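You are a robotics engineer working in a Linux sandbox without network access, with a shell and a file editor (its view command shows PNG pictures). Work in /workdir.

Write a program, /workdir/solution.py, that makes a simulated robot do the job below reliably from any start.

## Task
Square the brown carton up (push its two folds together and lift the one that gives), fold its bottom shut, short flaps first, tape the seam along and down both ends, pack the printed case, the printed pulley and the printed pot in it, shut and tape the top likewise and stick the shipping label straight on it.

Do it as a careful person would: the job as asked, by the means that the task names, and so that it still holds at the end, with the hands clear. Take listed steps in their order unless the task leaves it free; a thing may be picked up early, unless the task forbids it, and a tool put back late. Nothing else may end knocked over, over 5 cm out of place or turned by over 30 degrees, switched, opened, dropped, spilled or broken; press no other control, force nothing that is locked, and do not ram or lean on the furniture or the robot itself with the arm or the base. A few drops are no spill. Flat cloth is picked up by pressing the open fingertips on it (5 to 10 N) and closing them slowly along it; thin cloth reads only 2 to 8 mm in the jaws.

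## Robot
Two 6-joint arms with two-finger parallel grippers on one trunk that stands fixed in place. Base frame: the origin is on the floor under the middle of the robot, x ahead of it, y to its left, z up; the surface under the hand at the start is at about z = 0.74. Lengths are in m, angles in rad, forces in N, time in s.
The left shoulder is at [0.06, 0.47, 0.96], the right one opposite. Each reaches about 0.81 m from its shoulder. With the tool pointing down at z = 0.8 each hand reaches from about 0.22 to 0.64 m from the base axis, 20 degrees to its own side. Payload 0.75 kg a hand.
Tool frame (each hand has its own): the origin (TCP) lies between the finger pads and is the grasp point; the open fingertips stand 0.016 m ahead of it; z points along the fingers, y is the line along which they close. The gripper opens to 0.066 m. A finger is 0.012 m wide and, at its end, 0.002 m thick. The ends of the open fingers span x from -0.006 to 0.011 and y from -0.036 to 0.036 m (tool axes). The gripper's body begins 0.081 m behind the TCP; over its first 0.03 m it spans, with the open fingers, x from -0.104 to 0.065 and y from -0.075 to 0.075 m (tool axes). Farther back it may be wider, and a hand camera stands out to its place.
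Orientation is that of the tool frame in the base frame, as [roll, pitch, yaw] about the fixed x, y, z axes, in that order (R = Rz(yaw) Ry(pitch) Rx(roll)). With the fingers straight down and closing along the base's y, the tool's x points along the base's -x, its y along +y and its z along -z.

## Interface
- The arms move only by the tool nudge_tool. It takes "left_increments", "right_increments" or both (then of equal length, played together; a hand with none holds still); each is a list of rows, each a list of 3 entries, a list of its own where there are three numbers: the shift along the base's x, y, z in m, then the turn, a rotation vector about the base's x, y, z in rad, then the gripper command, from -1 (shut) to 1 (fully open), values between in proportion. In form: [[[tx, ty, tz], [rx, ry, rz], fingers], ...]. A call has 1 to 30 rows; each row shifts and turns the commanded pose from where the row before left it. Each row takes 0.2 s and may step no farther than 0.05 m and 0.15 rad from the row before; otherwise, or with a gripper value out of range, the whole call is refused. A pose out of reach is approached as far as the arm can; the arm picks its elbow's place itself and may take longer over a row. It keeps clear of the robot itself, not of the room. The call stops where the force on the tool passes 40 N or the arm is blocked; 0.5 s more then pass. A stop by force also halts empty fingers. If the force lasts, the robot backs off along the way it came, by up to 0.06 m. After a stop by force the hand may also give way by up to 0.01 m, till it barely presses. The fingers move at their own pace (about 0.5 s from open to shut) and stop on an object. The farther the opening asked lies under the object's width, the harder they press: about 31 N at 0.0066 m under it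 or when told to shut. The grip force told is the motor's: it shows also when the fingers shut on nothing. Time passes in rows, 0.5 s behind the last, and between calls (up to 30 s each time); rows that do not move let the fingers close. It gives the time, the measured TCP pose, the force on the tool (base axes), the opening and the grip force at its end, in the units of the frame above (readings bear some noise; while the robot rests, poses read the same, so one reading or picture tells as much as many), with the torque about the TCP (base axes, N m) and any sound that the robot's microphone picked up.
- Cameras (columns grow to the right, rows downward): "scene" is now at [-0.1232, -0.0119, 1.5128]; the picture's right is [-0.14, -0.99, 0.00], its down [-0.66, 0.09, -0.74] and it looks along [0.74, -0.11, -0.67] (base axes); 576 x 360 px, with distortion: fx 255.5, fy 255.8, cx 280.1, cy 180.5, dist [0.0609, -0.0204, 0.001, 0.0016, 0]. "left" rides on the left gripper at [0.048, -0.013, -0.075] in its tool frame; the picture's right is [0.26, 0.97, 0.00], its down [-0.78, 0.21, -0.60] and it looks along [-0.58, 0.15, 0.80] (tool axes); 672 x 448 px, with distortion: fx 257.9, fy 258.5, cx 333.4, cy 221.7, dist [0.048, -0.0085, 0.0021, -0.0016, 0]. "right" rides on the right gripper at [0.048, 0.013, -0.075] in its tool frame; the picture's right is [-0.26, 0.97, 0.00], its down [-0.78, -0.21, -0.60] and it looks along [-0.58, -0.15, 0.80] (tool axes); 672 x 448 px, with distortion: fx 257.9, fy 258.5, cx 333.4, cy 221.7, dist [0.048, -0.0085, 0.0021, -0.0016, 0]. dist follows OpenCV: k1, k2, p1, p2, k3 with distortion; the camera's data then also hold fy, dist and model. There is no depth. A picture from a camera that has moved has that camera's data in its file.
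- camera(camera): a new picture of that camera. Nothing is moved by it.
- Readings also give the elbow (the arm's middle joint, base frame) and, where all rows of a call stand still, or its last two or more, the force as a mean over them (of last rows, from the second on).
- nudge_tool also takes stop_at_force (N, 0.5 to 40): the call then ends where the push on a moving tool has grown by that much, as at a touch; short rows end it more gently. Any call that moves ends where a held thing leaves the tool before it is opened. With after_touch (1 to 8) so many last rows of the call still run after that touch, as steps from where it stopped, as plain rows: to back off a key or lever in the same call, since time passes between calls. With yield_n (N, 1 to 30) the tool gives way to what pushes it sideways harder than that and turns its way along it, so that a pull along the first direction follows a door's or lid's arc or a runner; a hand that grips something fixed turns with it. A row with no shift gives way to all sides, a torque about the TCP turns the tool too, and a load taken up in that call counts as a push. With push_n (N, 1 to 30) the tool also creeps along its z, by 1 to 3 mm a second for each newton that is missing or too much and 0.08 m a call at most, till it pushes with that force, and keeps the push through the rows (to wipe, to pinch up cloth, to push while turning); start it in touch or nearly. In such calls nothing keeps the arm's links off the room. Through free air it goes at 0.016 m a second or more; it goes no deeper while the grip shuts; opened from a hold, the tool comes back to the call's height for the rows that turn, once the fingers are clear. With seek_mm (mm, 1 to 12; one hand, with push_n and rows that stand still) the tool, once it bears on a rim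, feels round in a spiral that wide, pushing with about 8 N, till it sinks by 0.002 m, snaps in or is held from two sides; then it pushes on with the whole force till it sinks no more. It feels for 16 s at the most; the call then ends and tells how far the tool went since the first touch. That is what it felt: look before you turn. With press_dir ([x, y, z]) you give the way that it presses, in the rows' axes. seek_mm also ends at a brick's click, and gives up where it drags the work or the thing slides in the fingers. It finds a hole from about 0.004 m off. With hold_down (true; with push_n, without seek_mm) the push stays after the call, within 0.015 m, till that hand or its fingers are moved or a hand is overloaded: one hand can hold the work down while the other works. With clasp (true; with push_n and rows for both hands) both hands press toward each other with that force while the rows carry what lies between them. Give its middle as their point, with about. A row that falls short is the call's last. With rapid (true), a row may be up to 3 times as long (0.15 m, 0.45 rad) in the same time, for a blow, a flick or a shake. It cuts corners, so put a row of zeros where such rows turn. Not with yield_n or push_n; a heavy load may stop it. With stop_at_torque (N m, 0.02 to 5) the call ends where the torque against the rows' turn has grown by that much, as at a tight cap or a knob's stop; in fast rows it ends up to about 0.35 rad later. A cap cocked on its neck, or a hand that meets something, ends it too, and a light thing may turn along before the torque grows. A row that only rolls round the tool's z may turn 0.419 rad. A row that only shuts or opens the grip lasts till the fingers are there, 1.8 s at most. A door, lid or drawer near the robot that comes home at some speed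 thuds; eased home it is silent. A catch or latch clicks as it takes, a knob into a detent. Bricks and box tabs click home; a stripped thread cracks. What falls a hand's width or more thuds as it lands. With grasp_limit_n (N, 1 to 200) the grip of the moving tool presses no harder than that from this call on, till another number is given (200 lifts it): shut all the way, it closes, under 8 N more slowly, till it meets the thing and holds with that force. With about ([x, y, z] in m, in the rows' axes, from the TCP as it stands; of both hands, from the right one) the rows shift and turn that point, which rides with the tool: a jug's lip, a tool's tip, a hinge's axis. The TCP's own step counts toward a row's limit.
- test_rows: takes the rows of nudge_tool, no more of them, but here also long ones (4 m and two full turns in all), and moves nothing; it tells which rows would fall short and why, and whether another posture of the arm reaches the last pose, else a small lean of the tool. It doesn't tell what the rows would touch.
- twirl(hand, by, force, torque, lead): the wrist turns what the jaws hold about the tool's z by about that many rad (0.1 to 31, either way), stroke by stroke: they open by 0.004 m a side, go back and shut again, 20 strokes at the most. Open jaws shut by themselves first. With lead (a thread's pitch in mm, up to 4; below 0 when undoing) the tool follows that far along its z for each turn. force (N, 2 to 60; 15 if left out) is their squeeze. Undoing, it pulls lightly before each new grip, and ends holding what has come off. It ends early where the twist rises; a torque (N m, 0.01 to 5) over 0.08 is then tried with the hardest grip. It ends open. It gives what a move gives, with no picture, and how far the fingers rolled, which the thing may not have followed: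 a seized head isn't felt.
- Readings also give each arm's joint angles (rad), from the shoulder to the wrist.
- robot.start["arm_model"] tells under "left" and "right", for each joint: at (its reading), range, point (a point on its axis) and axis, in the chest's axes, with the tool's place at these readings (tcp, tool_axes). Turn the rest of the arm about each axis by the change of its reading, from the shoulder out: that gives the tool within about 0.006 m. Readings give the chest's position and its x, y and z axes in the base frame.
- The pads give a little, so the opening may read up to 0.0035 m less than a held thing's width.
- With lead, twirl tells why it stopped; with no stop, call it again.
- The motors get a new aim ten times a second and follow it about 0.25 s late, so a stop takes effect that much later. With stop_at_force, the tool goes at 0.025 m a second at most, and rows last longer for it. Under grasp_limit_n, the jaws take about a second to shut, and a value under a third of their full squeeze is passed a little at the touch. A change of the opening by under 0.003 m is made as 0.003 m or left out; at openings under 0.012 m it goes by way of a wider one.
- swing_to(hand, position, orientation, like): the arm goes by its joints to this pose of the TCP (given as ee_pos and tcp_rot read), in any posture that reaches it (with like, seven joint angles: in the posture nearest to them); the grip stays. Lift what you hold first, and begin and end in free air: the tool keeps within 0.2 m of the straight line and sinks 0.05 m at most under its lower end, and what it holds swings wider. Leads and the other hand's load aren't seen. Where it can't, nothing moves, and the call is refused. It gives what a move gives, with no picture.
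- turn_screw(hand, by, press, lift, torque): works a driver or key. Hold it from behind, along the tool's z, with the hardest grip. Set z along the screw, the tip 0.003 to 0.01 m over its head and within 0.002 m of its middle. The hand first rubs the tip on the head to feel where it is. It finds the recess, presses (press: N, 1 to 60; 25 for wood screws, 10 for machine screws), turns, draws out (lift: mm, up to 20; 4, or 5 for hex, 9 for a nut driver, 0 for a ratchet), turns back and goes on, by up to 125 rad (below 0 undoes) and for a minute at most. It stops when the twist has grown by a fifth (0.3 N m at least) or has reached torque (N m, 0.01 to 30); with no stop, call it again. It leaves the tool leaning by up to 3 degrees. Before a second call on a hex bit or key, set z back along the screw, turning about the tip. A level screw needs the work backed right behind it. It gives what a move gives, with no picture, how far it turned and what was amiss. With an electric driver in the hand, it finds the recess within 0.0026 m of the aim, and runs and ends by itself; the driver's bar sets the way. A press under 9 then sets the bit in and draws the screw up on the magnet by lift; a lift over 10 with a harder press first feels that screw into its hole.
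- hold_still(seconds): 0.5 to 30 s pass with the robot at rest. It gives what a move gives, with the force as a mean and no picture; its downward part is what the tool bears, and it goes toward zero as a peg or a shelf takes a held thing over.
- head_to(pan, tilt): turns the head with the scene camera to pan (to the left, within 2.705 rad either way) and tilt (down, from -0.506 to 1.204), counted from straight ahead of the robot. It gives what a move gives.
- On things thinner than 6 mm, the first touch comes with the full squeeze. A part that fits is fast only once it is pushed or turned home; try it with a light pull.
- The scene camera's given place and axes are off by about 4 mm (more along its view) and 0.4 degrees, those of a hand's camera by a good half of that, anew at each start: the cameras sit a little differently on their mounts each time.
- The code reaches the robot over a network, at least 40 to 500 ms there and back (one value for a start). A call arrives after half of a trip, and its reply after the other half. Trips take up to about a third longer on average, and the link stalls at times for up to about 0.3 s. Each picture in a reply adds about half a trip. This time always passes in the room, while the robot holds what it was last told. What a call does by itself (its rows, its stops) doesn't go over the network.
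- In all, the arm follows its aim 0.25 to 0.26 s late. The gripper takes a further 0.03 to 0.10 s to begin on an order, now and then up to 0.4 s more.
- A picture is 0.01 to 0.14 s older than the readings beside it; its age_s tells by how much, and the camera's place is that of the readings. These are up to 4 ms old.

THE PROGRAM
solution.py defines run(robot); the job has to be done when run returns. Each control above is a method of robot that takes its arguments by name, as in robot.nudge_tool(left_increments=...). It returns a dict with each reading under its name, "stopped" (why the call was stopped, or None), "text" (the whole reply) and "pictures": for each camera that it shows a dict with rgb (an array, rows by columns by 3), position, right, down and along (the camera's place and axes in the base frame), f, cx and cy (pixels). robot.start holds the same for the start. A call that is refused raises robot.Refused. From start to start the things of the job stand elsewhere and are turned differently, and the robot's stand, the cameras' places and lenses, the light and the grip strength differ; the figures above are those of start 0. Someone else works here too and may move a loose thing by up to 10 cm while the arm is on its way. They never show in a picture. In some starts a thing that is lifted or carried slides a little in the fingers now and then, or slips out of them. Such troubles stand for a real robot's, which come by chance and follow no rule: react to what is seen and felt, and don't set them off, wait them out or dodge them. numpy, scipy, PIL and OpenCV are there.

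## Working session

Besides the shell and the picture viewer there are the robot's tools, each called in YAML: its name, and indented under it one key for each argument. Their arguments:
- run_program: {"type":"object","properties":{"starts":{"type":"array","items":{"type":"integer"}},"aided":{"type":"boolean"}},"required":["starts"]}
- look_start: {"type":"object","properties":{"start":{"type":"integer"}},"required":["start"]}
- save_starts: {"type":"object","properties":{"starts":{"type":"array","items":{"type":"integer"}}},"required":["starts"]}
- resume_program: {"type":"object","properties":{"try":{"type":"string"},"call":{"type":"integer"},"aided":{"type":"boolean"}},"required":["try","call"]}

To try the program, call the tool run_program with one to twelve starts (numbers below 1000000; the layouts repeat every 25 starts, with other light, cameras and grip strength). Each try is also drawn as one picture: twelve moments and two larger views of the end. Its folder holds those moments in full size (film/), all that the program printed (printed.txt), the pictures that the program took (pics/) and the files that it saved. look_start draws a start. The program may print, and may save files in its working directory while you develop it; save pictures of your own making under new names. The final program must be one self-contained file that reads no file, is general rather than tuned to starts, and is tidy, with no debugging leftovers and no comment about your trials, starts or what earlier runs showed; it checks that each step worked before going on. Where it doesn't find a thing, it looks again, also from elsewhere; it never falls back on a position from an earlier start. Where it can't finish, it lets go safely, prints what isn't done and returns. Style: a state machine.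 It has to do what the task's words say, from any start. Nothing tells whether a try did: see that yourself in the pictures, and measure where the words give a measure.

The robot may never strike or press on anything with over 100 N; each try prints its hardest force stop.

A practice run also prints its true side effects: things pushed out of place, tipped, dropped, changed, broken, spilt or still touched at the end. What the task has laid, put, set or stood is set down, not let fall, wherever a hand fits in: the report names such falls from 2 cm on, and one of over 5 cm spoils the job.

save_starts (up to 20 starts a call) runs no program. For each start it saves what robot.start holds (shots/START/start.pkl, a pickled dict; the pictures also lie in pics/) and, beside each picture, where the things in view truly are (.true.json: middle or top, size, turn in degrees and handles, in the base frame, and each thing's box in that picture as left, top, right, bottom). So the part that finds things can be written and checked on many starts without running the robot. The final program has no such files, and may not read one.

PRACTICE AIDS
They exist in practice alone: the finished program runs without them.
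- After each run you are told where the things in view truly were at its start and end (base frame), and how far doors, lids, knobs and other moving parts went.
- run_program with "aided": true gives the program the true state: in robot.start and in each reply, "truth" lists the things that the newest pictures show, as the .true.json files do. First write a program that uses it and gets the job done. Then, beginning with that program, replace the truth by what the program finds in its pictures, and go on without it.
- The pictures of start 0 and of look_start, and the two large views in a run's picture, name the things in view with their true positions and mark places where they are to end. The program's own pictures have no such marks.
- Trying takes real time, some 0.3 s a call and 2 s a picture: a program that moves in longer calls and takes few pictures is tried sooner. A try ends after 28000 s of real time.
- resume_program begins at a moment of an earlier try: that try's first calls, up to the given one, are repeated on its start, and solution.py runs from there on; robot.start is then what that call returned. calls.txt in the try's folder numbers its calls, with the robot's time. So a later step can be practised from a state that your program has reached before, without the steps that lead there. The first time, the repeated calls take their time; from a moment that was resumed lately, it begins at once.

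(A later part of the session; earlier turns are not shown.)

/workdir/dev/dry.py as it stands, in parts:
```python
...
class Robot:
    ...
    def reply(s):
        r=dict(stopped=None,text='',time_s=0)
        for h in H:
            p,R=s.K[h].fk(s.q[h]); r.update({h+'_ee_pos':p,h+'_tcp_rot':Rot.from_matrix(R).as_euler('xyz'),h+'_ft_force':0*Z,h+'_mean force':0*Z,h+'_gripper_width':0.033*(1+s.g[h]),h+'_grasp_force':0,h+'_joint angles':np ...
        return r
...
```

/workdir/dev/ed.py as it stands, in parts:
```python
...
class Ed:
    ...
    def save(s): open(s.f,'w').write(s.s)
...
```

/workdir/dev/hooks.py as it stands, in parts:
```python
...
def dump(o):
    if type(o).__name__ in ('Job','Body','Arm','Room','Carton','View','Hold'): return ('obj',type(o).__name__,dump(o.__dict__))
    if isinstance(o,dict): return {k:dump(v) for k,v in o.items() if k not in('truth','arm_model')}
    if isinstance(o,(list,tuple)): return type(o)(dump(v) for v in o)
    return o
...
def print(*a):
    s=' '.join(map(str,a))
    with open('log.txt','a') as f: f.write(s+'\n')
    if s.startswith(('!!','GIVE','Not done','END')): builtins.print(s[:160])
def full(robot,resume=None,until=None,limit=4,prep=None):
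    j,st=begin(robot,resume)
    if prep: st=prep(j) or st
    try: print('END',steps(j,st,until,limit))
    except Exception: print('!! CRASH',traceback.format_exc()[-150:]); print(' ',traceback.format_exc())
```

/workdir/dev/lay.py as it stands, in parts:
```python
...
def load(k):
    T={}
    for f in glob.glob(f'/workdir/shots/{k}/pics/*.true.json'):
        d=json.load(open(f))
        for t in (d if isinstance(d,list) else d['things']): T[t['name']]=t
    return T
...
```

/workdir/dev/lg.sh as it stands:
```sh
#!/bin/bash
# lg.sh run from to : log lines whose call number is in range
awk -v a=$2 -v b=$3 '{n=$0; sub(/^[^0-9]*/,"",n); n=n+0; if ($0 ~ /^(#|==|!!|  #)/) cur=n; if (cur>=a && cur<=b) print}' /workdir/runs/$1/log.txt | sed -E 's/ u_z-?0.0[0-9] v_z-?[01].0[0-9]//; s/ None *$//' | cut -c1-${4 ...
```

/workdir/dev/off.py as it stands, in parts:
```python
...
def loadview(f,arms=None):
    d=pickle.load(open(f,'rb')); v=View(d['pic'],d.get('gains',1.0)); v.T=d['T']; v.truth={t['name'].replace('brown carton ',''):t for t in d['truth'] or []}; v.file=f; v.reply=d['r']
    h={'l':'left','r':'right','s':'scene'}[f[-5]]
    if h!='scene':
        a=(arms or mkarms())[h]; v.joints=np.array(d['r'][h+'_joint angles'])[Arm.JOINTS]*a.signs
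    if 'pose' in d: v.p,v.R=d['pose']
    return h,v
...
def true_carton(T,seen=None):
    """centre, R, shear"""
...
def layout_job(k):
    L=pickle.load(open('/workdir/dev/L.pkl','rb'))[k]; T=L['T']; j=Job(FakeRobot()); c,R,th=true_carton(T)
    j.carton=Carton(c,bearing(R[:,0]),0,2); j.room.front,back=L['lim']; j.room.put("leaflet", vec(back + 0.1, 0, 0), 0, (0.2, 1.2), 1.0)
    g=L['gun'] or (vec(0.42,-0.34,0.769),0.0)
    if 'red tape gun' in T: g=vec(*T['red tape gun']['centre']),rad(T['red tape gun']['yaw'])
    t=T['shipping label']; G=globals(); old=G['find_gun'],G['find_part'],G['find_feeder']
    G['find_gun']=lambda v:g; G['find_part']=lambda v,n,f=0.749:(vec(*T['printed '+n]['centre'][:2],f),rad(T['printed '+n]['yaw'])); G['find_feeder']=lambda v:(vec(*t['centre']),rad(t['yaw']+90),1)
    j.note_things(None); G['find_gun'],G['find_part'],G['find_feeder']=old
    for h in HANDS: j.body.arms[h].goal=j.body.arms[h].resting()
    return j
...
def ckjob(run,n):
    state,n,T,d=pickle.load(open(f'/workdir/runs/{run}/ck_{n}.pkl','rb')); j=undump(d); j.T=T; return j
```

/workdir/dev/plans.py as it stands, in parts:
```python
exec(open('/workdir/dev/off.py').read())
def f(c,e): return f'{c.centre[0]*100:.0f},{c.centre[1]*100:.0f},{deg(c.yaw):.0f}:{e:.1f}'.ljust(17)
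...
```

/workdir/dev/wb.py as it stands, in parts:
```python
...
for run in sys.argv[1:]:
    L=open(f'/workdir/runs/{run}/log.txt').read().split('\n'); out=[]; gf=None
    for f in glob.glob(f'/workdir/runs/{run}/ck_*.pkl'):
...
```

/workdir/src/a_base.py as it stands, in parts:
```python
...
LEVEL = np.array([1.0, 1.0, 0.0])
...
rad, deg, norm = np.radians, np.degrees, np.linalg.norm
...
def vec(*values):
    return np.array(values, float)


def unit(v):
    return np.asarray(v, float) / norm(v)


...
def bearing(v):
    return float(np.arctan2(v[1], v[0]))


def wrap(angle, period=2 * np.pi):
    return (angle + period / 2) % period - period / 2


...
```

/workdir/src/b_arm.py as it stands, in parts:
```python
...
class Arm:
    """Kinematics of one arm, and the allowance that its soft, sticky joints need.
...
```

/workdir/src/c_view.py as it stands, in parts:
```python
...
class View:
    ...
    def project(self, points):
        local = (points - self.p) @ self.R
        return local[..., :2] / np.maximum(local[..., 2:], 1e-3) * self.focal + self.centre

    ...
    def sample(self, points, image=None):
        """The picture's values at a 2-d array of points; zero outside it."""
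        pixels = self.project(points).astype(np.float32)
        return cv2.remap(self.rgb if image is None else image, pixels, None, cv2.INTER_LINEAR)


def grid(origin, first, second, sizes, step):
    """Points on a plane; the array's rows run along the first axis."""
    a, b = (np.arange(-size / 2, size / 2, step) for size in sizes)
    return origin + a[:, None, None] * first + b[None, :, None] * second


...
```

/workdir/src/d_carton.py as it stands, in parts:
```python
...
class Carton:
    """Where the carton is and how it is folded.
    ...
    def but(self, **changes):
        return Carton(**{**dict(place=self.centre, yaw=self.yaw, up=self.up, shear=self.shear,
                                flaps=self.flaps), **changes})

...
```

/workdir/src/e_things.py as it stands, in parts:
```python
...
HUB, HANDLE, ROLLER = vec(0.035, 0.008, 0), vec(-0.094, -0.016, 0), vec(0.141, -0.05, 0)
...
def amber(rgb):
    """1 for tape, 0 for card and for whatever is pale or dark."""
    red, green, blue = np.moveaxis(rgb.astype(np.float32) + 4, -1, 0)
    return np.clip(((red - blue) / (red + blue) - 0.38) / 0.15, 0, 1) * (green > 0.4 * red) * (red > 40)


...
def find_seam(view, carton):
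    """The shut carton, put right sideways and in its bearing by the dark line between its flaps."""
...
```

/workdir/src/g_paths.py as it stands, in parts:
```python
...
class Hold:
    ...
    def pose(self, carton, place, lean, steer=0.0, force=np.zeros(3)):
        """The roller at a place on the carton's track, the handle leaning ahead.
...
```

View /tmp/m.png

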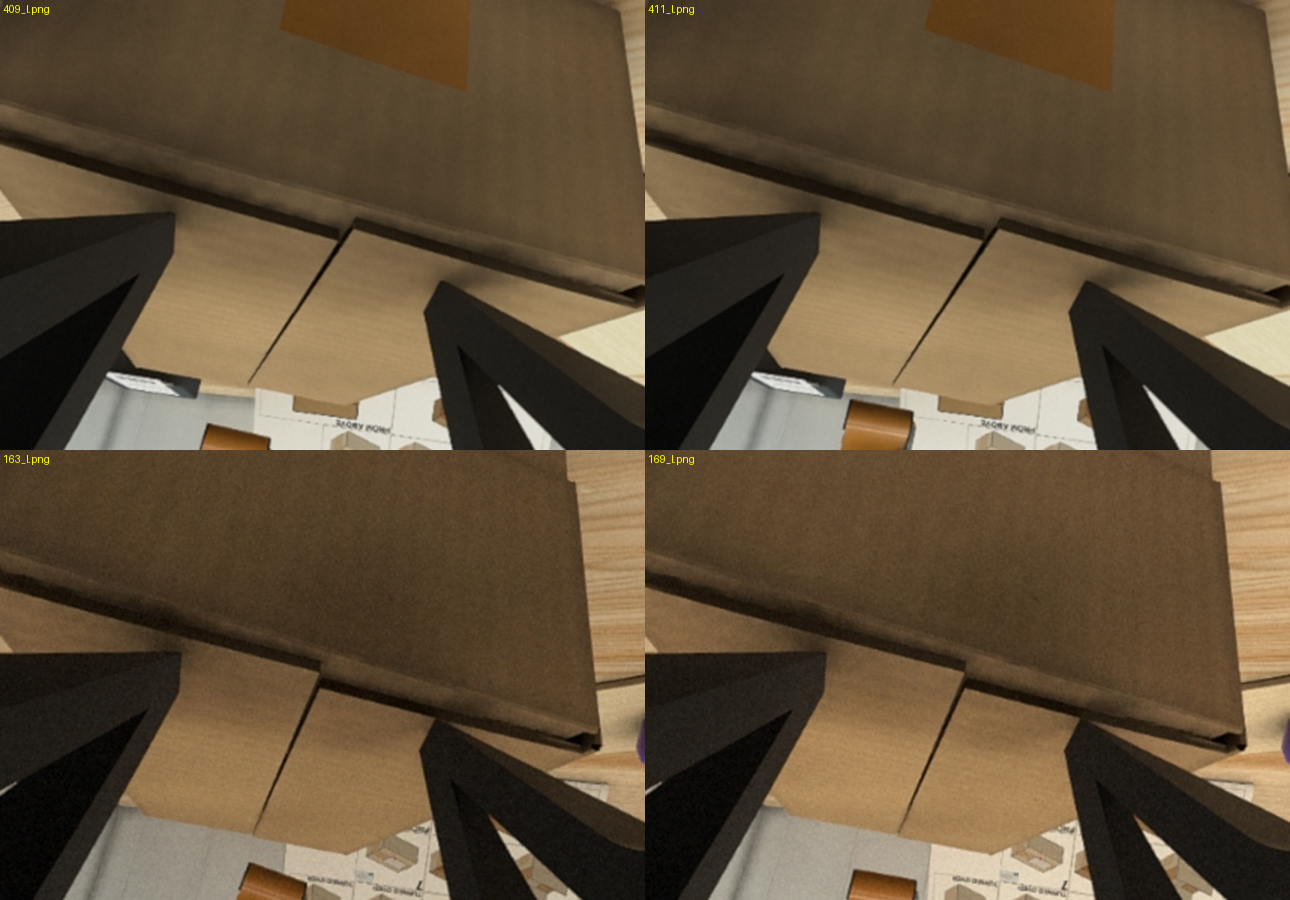

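```bash
cd /workdir; cat >> dev/off.py <<'E'
def true_gun(G):
    c=vec(*G['centre']); d=vec(*G['handles'][0])-c
    R1=Rotation.align_vectors([unit(d),0.01*unit(np.cross(d,Z+0.1*X))],[unit([-0.094,-0.016,0]),0.01*Y])[0].as_matrix()
    C=Rotation.from_rotvec(np.outer(rad(np.arange(-180,180,0.5)),unit(d))).as_matrix()@R1
    e=np.abs(deg(np.arccos(np.clip(C[:,2,2],-1,1)))-G['tilt'])+np.abs(deg(wrap(np.arctan2(C[:,1,0],C[:,0,0])-rad(G['yaw']))))*np.hypot(C[:,0,0],C[:,1,0])*2
    return c,C[e.argmin()],e.min()
E
cat > /tmp/a.py <<'E'
exec(open('/workdir/dev/off.py').read())
import re
from PIL import Image
D=[]
for run in sorted(os.listdir('/workdir/runs')):
    if not re.match(r'10[5-9]_',run): continue
    st=None
    for l in open(f'/workdir/runs/{run}/log.txt'):
        if l.startswith('=='): st=l.split()[-1]; ck=int(l.split()[1][1:]); first=True
        m=re.match(r'#(\d+) sight',l)
        if m and st=='aim_gun':
            n=int(m[1]); h,v=loadview(f'/workdir/runs/{run}/{n:03d}_l.pkl'); j=ckjob(run,ck)
            if 'red tape gun' not in v.truth: continue
            c,G,e=true_gun(v.truth['red tape gun']); K=j.carton; r=c+G@ROLLER
            a=j.body.arms['right']; q=np.array(v.reply['right_joint angles'])[Arm.JOINTS]*a.signs+a.offset
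            D.append(dict(run=run,n=n,first=first,K=K.__dict__,r=r,G=G,c=c,e=e,tool=a.pose(q),log=l.strip()[:40])); first=False
pickle.dump(D,open('/tmp/sights.pkl','wb')); print(len(D),np.percentile([d['e'] for d in D],[50,90,100]))
ims=[]
for d in D:
    if not d['first']: continue
    h,v=loadview(f"/workdir/runs/{d['run']}/{d['n']:03d}_l.pkl"); K=d['K']
    im=v.sample(grid(d['r']-0.008*K['u']+0.05*Z,-Z,K['n'],(0.2,0.1),0.001)).copy(); cv2.circle(im,(50,150),2,(0,255,255),-1)
    cv2.putText(im,d['run'][1:3]+d['run'][-1]+':'+str(d['n']),(0,10),0,0.35,(255,255,255)); ims.append(im)
print(len(ims)); ims=ims[:48]; ims+=[ims[0]*0]*(-len(ims)%12)
Image.fromarray(np.vstack([np.hstack(ims[i:i+12]) for i in range(0,len(ims),12)])).save('/tmp/m.png')
E
OMP_NUM_THREADS=1 python3 /tmp/a.py; sed -n '/^def amber/,/^def tape_on/p' src/e_things.py
```

```text
103 [0.77 1.8  3.41]
46
def amber(rgb):
    """1 for tape, 0 for card and for whatever is pale or dark."""
    red, green, blue = np.moveaxis(rgb.astype(np.float32) + 4, -1, 0)
    return np.clip(((red - blue) / (red + blue) - 0.38) / 0.15, 0, 1) * (green > 0.4 * red) * (red > 40)


def tape_on(view, points, across):
```

View /tmp/m.png

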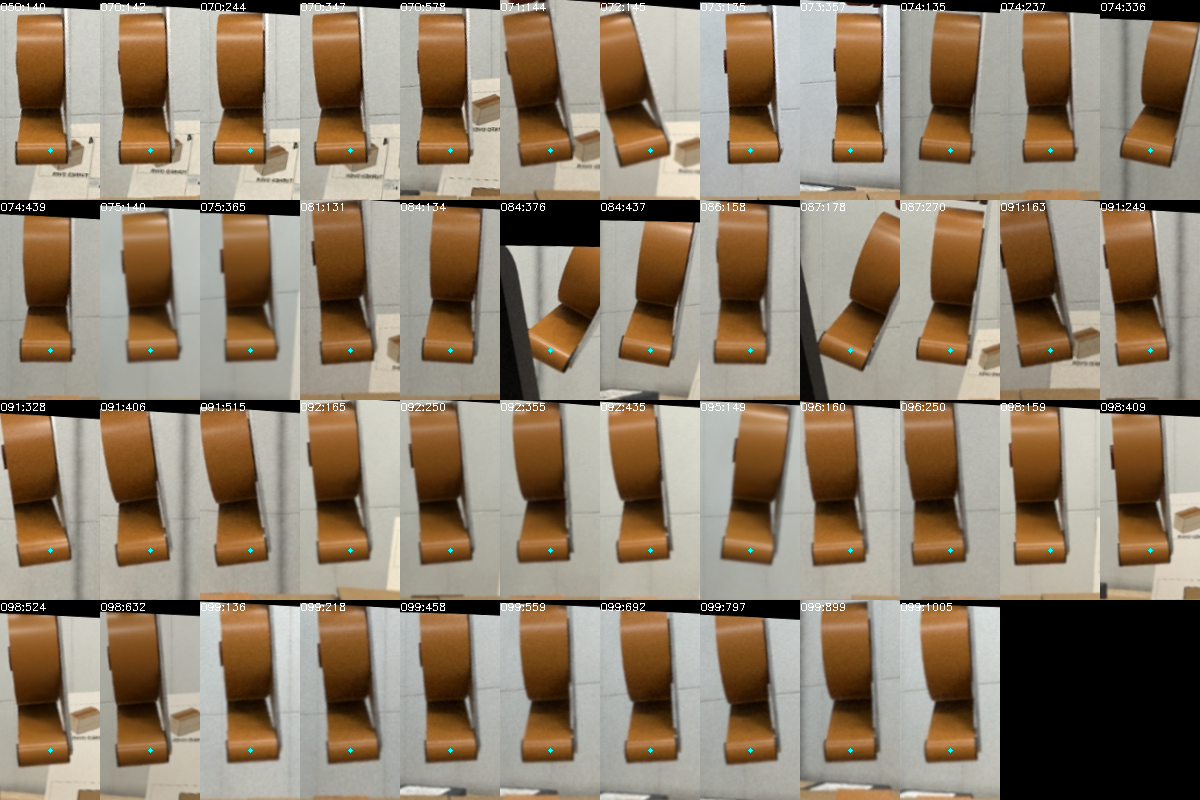

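```bash
cd /workdir; cat > /tmp/a.py <<'E'
exec(open('/workdir/dev/off.py').read())
from PIL import Image
D=pickle.load(open('/tmp/sights.pkl','rb'))
def find2(view, carton, near, reach):
    step = 0.001
    plane = amber(view.sample(grid(near + 0.06 * Z, Z, carton.n, (0.22, 0.16), step)))
    window = np.r_[np.full(6, -1 / 12), np.full(48, 1 / 48), np.full(6, -1 / 12)][None]
    strip = cv2.filter2D(plane, -1, window, borderType=cv2.BORDER_CONSTANT)
    middle = strip[46:75].mean(0).argmax()
    k = 50
    if reach:
        column = plane[:, max(middle - 12, 0):middle + 12].mean(1)
        k = 22 + np.cumsum(column[10:75] - 0.3).argmin()
        middle = strip[k - 4:k + 25].mean(0).argmax()
    roll = strip[k + 80:k + 130].mean(0).argmax()
    return (near + step * ((k - 50) * Z + (middle - 80.5) * carton.n), (roll - middle) * step / 0.106, strip[k - 4:k + 25, middle].mean())
E=[]; ims=[]
for d in D:
    h,v=loadview(f"/workdir/runs/{d['run']}/{d['n']:03d}_l.pkl"); K=Carton((0,0),d['K']['yaw'],1); r=d['r']-0.008*K.u
    side=deg(np.arcsin(d['G'][2,2])); e=[side]
    for f in (find_roller,find2):
        s,t,sc=f(v,K,r+0.005*Z,0.025); e+=[1e3*(s-r)@K.n,1e3*(s-r)[2],deg(t)-side,sc]
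    E.append(e)
    if abs(e[2])>8 and d['first']: ims.append((255*amber(v.sample(grid(r+0.05*Z,-Z,K.n,(0.2,0.1),0.001)))).astype(np.uint8))
E=np.array(E); ok=np.abs(E[:,0])<8
print(np.percentile(E[ok],[0,5,50,95,100],axis=0)); print(E[~ok].round(1))
Image.fromarray(np.hstack(ims)).save('/tmp/m.png')
E
OMP_NUM_THREADS=1 python3 /tmp/a.py
```

```text
[[ -7.08 -15.5   -2.    -2.14   1.08 -14.5  -23.    -1.85   0.46]
 [ -5.06 -13.     0.    -1.5    1.1  -11.5   -2.    -1.48   0.57]
 [ -0.95  -4.5    3.     0.21   1.15  -4.5    0.     0.08   0.67]
 [  2.78   3.5   22.5    1.6    1.21   4.     3.     1.49   0.72]
 [  7.     8.5   23.     2.33   1.24   9.5    3.     1.84   0.73]]
[[ -8.   -5.5  -1.    1.    1.   -5.5  -1.    1.    0.7]
 [-14.  -18.5  20.    3.2   1.  -10.5  -1.    2.6   0.5]
 [ 12.    4.5  19.   -3.4   1.1  -0.5  -2.   -2.3   0.6]
 [ 28.   18.5  16.  -17.2   0.8   5.5  -6.   -9.1   0.6]
 [ 10.    0.5  19.   -2.5   1.2  -3.5  -1.   -0.8   0.6]
 [ 24.    8.5  18.   -9.4   0.9  -3.5  -5.   -5.    0.4]
 [  9.1  -6.5  20.   -3.2   1.1 -11.5   1.   -1.    0.7]
 [  8.1  -3.5  20.   -2.2   1.1  -6.5  -1.   -1.6   0.7]
 [-10.  -10.5  20.    2.5   1.1  -6.5  -2.    1.4   0.6]
 [ -8.1 -11.5  20.    2.1   1.1  -8.5  -2.    1.6   0.5]
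 [ -8.1  -7.5  -1.    1.1   1.1  -7.5  -1.    1.1   0.8]
 [ -8.1  -8.5  -1.    1.    1.2  -8.5  -1.    1.    0.8]]
```

```bash
cd /workdir; cat > dev/lt.sh <<'E'
#!/bin/bash
/workdir/dev/lg.sh $1 $2 $3 130 | grep -v '>>' | sed -E 's/ +/ /g; s/\[ /[/g; s/lean/L/; s/side/S/; s/yaw/Y/; s/piv/P/; s/ lack\[[^]]*\]//; s/ true/ T/' | awk '{printf "%s%s", $0, (NR%2? " || ":"\n")}'; echo
E
chmod +x dev/lt.sh; dev/lt.sh 109_start9 456 505; ls runs/109_start9 | grep -E '^(5[12][0-9]|28[0-9])_s.png'; cat > /tmp/b.py <<'E'
exec(open('/workdir/dev/off.py').read())
from PIL import Image
ims=[]
for f in sys.argv[1:]:
    h,v=loadview('/workdir/runs/'+f+'.pkl'); c,R,th=true_carton(v.T); px=v.project(c+0.03*Z).astype(int)
    im=v.rgb[max(px[1]-55,0):px[1]+55,max(px[0]-65,0):px[0]+65]; im=cv2.resize(im,(520,440),interpolation=cv2.INTER_CUBIC); ims.append(im)
Image.fromarray(np.hstack(ims)).save('/tmp/m.png')
E
python3 /tmp/b.py 109_start9/283_s 109_start9/521_s
```

```text
#456 seam C[426 -73]y-34s92 0.342 T:[441 -85 792] y146 s87 T?/94/90/90 || #457 [-150 35] at[-150 1 42] st0 T[-138 6 40] L8 S-4 Y0 P40
#458 sight [0 3 -1] -2.7 1.15 || #459 [-150 35] at[-150 2 40] st0 T[-136 2 38] L8 S-1 Y-1 P39
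#460 sight [0 -1 -1] -0.541 1.14 || == #460 t=850 tape_first_half
#461 [-150 -38] at[-152 2 -37] st0 T[-138 7 -36] L0 S-1 Y-2 P40 || #462 [-145 -38] at[-145 -1 -46] st0 T[-130 -3 -46] L-1 S-0 Y6 P40
#463 [-126 -38] at[-131 -3 -41] st0 T[-129 2 -45] L4 S-1 Y1 P40 rip || #464 [-126 -34] at[-127 0 -32] st0 T[-129 0 -36] L4 S-0 Y5 P39 rip
#465 [-126 -22] at[-128 -1 -26] st0 T[-128 0 -29] L4 S-0 Y4 P40 || #466 [-126 -10] at[-127 -1 -13] st0 T[-130 0 -17] L4 S-0 Y5 P40 rip
#467 [-126 -4] at[-126 -1 -5] st0 T[-128 1 -8] L4 S0 Y4 P40 || #468 [-126 0] at[-123 2 5] st0 T[-125 1 1] L3 S-0 Y6 P39
#469 [-126 4] at[-122 3 8] st0 T[-123 1 3] L3 S0 Y6 P39 rip || #470 [-126 8] at[-121 0 9] st0 T[-123 -2 5] L3 S0 Y6 P39
#471 [-126 12] at[-119 0 13] st0 T[-117 -2 9] L2 S-0 Y6 P39 || #472 [-100 13] at[-91 3 11] st0 T[-70 2 9] L-2 S-1 Y4 P41 rip
#473 [-95 12] at[-93 -3 13] st0 T[-84 -2 9] L2 S0 Y2 P40 rip || #474 sight [0 -1 0] -1.62 0.662
#475 [-70 12] at[-78 -5 12] st1 T[-67 -3 10] L6 S-0 Y1 P41 rip || #476 sight [0 -3 0] 0 0.627
#477 [-35 12] at[-41 -2 13] st6 T[-30 -2 10] L3 S-0 Y-4 P40 rip || #478 sight [0 1 0] -2.16 0.634
#479 [0 12] at[-1 -1 12] st1 T[11 1 10] L6 S0 Y-1 P40 rip || #480 sight [0 1 0] -0.541 0.554
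#481 [35 12] at[35 -1 12] st0 T[48 2 9] L9 S0 Y-0 P41 rip rip || #482 sight [0 1 0] 0 0.567
#483 [35 12] at[35 0 12] st-1 T[50 3 10] L9 S0 Y2 P41 || == #483 t=878 tape_second_half
#487 [50 12] at[50 0 12] st-1 T[73 2 10] L20 S0 Y-0 P40 rip || #488 [60 12] at[61 2 15] st-1 T[83 3 11] L34 S0 Y1 P40
#489 [70 12] at[71 2 18] st-1 T[95 2 12] L44 S0 Y1 P40 rip || #490 [80 12] at[81 -1 16] st-1 T[105 1 11] L43 S-0 Y1 P40
#491 [90 12] at[103 -8 -1] st-1 T[132 -5 -11] L39 S0 Y-1 P40 || #492 [134 -24] at[132 7 -16] st0 T[139 11 -10] L50 S-2 Y-0 P40
#493 [130 -24] at[128 3 -25] st0 T[134 6 -17] L51 S-1 Y0 P40 || #494 [126 -24] at[123 1 -21] st0 T[123 5 -9] L53 S-1 Y1 P41
#495 [126 -22] at[120 0 -21] st0 T[124 4 -11] L51 S-2 Y-1 P40 rip || #496 [126 -14] at[115 0 -16] st0 T[124 2 -13] L49 S-2 Y-2 P40
#497 [126 -30] at[114 2 -25] st0 T[124 2 -21] L49 S-2 Y-2 P39 || #498 [126 -44] at[113 1 -42] st0 T[125 1 -40] L48 S-2 Y-3 P39
#499 [144 -44] at[139 2 -47] st0 T[165 0 -56] L43 S-2 Y-3 P38 || #501 off goal[144 0 52] read[140 1 53] T[165 8 47] L27 S-2 Y1 P42 C[-18 -2]y-1
== #501 t=907 put_gun || 
282_s.png
283_s.png
288_s.png
520_s.png
521_s.png
526_s.png
```

View /tmp/m.png

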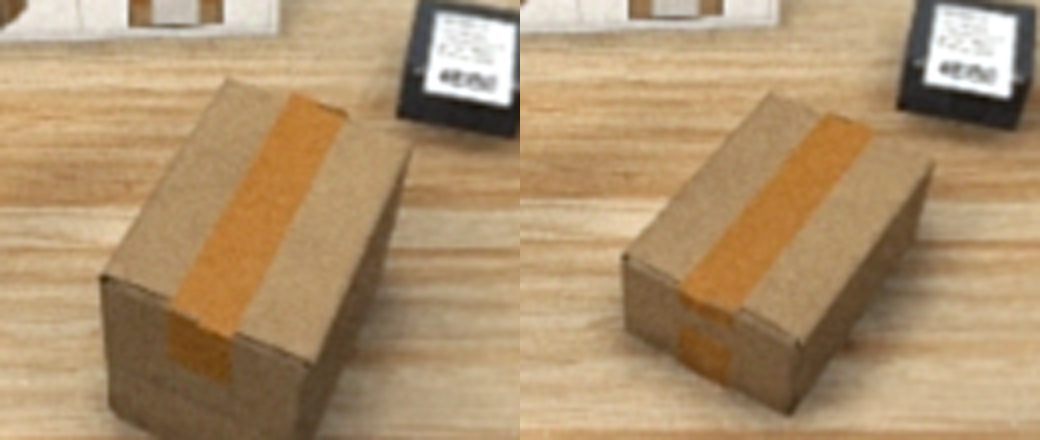

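```bash
cd /workdir; cat > /tmp/b.py <<'E'
exec(open('/workdir/dev/off.py').read())
from PIL import Image
import re
ims=[]
for run in sys.argv[1:]:
    for l in open(f'/workdir/runs/{run}/log.txt'):
        m=re.match(r'#(\d+) tape ',l)
        if not m: continue
        n=int(m[1]); fr=max(f for f in glob.glob(f'/workdir/runs/{run}/*_r.pkl') if int(f.split('/')[-1].split('_')[0])<n and int(f.split('/')[-1].split('_')[0])>n-10)
        h,v=loadview(fr); h,s=loadview(f'/workdir/runs/{run}/{n:03d}_s.pkl'); c,R,th=true_carton(v.T,v.truth if len(v.truth)>6 else None); u=unit(R[:,0]*LEVEL); u*=np.sign(u[0]); nn=np.cross(Z,u); lid=c+0.054*Z
        a=v.sample(grid(lid+0.1135*u-0.045*Z,-Z,nn,(0.11,0.08),0.0008)).copy(); b=s.sample(grid(lid-0.1135*u-0.045*Z,-Z,nn,(0.11,0.08),0.0008)).copy()
        im=np.clip(np.vstack([a,b])*1.5,0,255).astype(np.uint8)
        for k in range(0,100,20):
            for o in (0,len(a)): im[o+int((0.01+k/1000)/0.0008),:8]=255
        cv2.putText(im,run[1:3]+run[-1]+':'+str(n),(0,10),0,0.35,(0,255,255)); ims.append(im)
ims=ims[:24]; ims+=[ims[0]*0]*(-len(ims)%12)
Image.fromarray(np.vstack([np.hstack(ims[i:i+12]) for i in range(0,len(ims),12)])).save('/tmp/m.png')
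E
python3 /tmp/b.py 109_start8 109_start9 109_start6 107_start3 108_start4 107_start0 108_start6 109_start2
```

```text
(no output)
```

View /tmp/m.png

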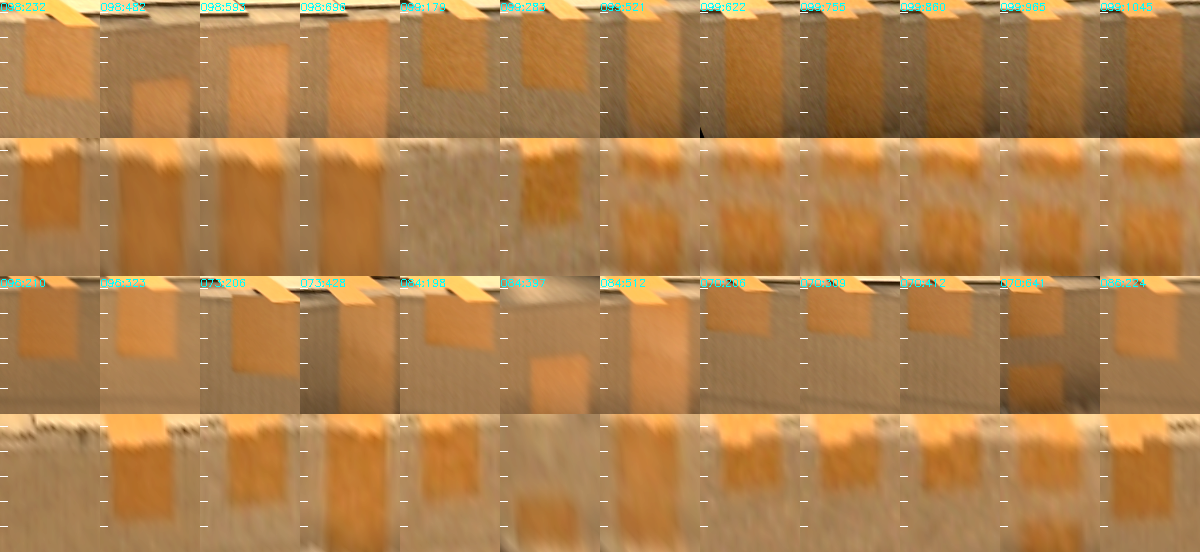

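```bash
cd /workdir; dev/lt.sh 109_start9 560 603; dev/lt.sh 109_start9 255 264
```

```text
#560 [-150 35] at[-148 1 35] st0 T[-151 19 36] L7 S-1 Y10 P39 || #561 sight [0 1 1] -0.541 1.16
== #561 t=1028 tape_first_half || #562 [-150 -38] at[-149 0 -37] st0 T[-151 16 -39] L-1 S0 Y10 P39
#563 [-145 -38] at[-147 0 -41] st0 T[-149 17 -43] L-1 S-0 Y9 P39 || #564 [-126 -38] at[-128 -2 -43] st0 T[-129 12 -46] L-1 S-0 Y10 P39 rip
#565 [-126 -34] at[-124 0 -32] st0 T[-130 15 -35] L-0 S0 Y8 P39 rip || #566 [-126 -22] at[-125 -2 -28] st0 T[-131 10 -32] L0 S1 Y11 P38
#567 [-126 -10] at[-124 0 -13] st0 T[-130 11 -16] L0 S1 Y10 P38 rip || #568 [-126 -4] at[-123 -1 -6] st0 T[-131 6 -9] L1 S2 Y13 P37
#569 [-126 0] at[-117 4 6] st0 T[-124 12 3] L-0 S1 Y12 P37 rip || #570 [-126 4] at[-114 4 9] st0 T[-118 12 6] L-1 S1 Y11 P37
#571 [-100 9] at[-89 2 11] st0 T[-85 2 10] L-2 S1 Y12 P37 rip || #572 [-95 12] at[-91 -3 13] st0 T[-96 0 10] L0 S1 Y10 P38
#573 sight [0 -7 0] 1.62 0.646 || #574 [-70 12] at[-80 -6 12] st7 T[-84 -3 9] L6 S1 Y4 P38
#575 sight [0 -7 0] 1.08 0.642 || #576 [-35 12] at[-41 -3 14] st8 T[-49 -2 10] L4 S-0 Y0 P39 rip
#577 sight [0 -4 0] 0 0.662 || #578 [0 12] at[1 -1 12] st6 T[-3 -10 10] L5 S1 Y5 P39 rip rip
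#579 sight [0 -3 0] 1.62 0.582 || #580 [35 12] at[35 -1 12] st6 T[32 -15 10] L8 S1 Y4 P38 rip
#581 sight [0 -3 0] 2.16 0.56 || #582 [35 12] at[35 -1 12] st6 T[31 -15 10] L9 S1 Y4 P38
== #582 t=1054 tape_second_half || #586 [50 12] at[55 2 13] st6 T[60 -16 10] L19 S1 Y1 P38 rip
#587 [60 12] at[57 2 15] st6 T[62 -15 10] L34 S1 Y2 P38 || #588 [70 12] at[68 1 15] st6 T[71 -16 11] L46 S1 Y2 P39
#589 [80 12] at[79 0 14] st6 T[79 -18 12] L46 S1 Y3 P39 || #590 [90 12] at[91 0 14] st6 T[93 -20 11] L46 S1 Y2 P39
#591 [97 12] at[95 0 13] st6 T[96 -21 12] L46 S1 Y2 P38 || #592 [104 12] at[120 -5 -5] st6 T[133 -29 -16] L38 S1 Y-0 P38
#593 [134 -24] at[134 8 -20] st0 T[124 -15 -14] L49 S-1 Y8 P39 || #594 [130 -24] at[133 3 -28] st0 T[123 -18 -22] L49 S-1 Y8 P39
#595 [126 -24] at[125 0 -23] st0 T[124 -21 -26] L45 S-3 Y5 P38 || #596 [126 -22] at[122 0 -19] st0 T[123 -21 -23] L45 S-5 Y2 P37
#597 [126 -14] at[122 -1 -17] st0 T[123 -24 -21] L45 S-4 Y2 P37 || #598 [126 -30] at[120 1 -24] st0 T[123 -20 -29] L45 S-5 Y2 P37
#599 [126 -44] at[121 2 -43] st0 T[122 -20 -47] L45 S-5 Y2 P37 || #600 [144 -44] at[139 -1 -48] st0 T[150 -28 -60] L42 S-3 Y3 P37 snap
#602 off goal[144 0 52] read[143 3 50] T[160 -22 42] L24 S-2 Y5 P39 C[-3 4]y-8 || == #602 t=1086 put_gun

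#255 [130 -24] at[137 4 -29] st0 T[124 4 -25] L48 S0 Y-0 P41 || #256 [126 -24] at[126 0 -24] st0 T[122 1 -28] L44 S-2 Y-3 P40 rip
#257 [126 -22] at[126 -1 -20] st0 T[124 -2 -24] L44 S-4 Y-7 P39 || #258 [126 -14] at[126 -1 -13] st0 T[123 -3 -17] L45 S-3 Y-7 P39 rip
#259 [126 -30] at[125 2 -24] st0 T[122 0 -30] L45 S-4 Y-7 P38 rip || #260 [126 -44] at[125 2 -41] st0 T[124 0 -47] L45 S-4 Y-7 P38 rip
#261 [144 -44] at[143 0 -45] st0 T[145 3 -54] L44 S-3 Y-3 P41 || #263 off goal[144 0 52] read[144 2 55] T[143 15 48] L28 S-3 Y2 P45 C[4 0]y-0 snap
== #263 t=475 put_gun || 
```

```bash
cd /workdir; cat > /tmp/a.py <<'E'
exec(open('/workdir/dev/off.py').read())
import re
from PIL import Image
def seam2(view, carton):
    along = np.arange(-0.11, 0.07, 0.003)
    points = carton.lid + along[:, None, None] * carton.u + np.arange(-0.06, 0.0601, 0.0005)[:, None] * carton.n
    rgb = view.sample(points)
    shade, tape = np.log(rgb.astype(np.float32).sum(2) + 20), amber(rgb)
    line = np.clip(np.minimum(np.roll(shade, 6, 1), np.roll(shade, -6, 1)) - shade, 0, 0.4)
    strip = sum(way * np.roll(tape, side * k, 1) for side in (1, -1) for way, ks in ((1, range(36, 48)), (-1, range(48, 60))) for k in ks) / 24
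    marks = line + 0.4 * strip
    score, aside, slope = max(
        (marks[np.arange(len(along)), np.rint(120 + (aside + slope * along) / 0.0005).astype(int)].mean(), aside, slope)
        for aside in np.arange(-0.02, 0.0201, 0.0005) for slope in np.arange(-0.14, 0.141, 0.005))
    return carton.but(place=carton.centre + aside * carton.n, yaw=carton.yaw + slope), score, rgb, tape
ims=[]
for run in sorted(os.listdir('/workdir/runs')):
    if not re.match(r'10[7-9]_',run): continue
    for l in open(f'/workdir/runs/{run}/log.txt'):
        if l.startswith('=='): ck=int(l.split()[1][1:])
        m=re.match(r'#(\d+) seam',l)
        if m:
            h,v=loadview(f'/workdir/runs/{run}/{int(m[1]):03d}_l.pkl'); j=ckjob(run,ck); c,R,th=true_carton(v.T,v.truth); o=f'{run[1:3]}{run[-1]}:{m[1]}'
            r=seam2(v,j.carton)
            for K,s in (find_seam(v,j.carton),r[:2]): o+=' %.0f %.1f %.2f |'%(1e3*(K.centre-c)@K.n,deg(wrap(K.yaw-bearing(R[:,0]),np.pi)),s)
            if r[3].mean()>0.03: print(o); ims.append(np.vstack([cv2.resize(r[2],(120,180)),cv2.resize((255*r[3]).astype(np.uint8),(120,180))[...,None].repeat(3,2)]))
ims=ims[:20]; ims+=[ims[0]*0]*(-len(ims)%10)
Image.fromarray(np.vstack([np.hstack(ims[i:i+10]) for i in range(0,len(ims),10)])).save('/tmp/m.png')
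E
OMP_NUM_THREADS=1 python3 /tmp/a.py
```

```text
070:242 -5 1.0 0.09 | -5 0.4 0.15 |
070:345 -5 1.2 0.05 | -5 0.6 0.14 |
074:235 -3 0.6 0.13 | -3 0.1 0.20 |
074:334 -3 0.9 0.09 | -3 -0.5 0.17 |
074:437 -2 0.5 0.09 | -2 0.5 0.16 |
087:268 -5 -0.2 0.14 | -5 -0.2 0.22 |
091:513 -22 8.0 0.01 | -7 -0.3 0.15 |
092:353 -20 7.6 0.01 | -6 -1.0 0.14 |
092:433 -21 7.8 0.01 | -5 -0.8 0.15 |
098:522 0 1.9 0.01 | -7 -2.1 0.06 |
098:630 -1 2.7 0.01 | -9 -5.0 0.05 |
099:557 -5 9.3 0.01 | 4 1.3 0.08 |
099:690 -14 7.8 0.01 | 1 -2.2 0.08 |
099:795 -13 9.6 0.02 | 1 -1.6 0.08 |
099:897 -21 3.7 0.01 | 4 0.6 0.11 |
099:1003 -15 9.0 0.01 | 4 0.4 0.08 |
```

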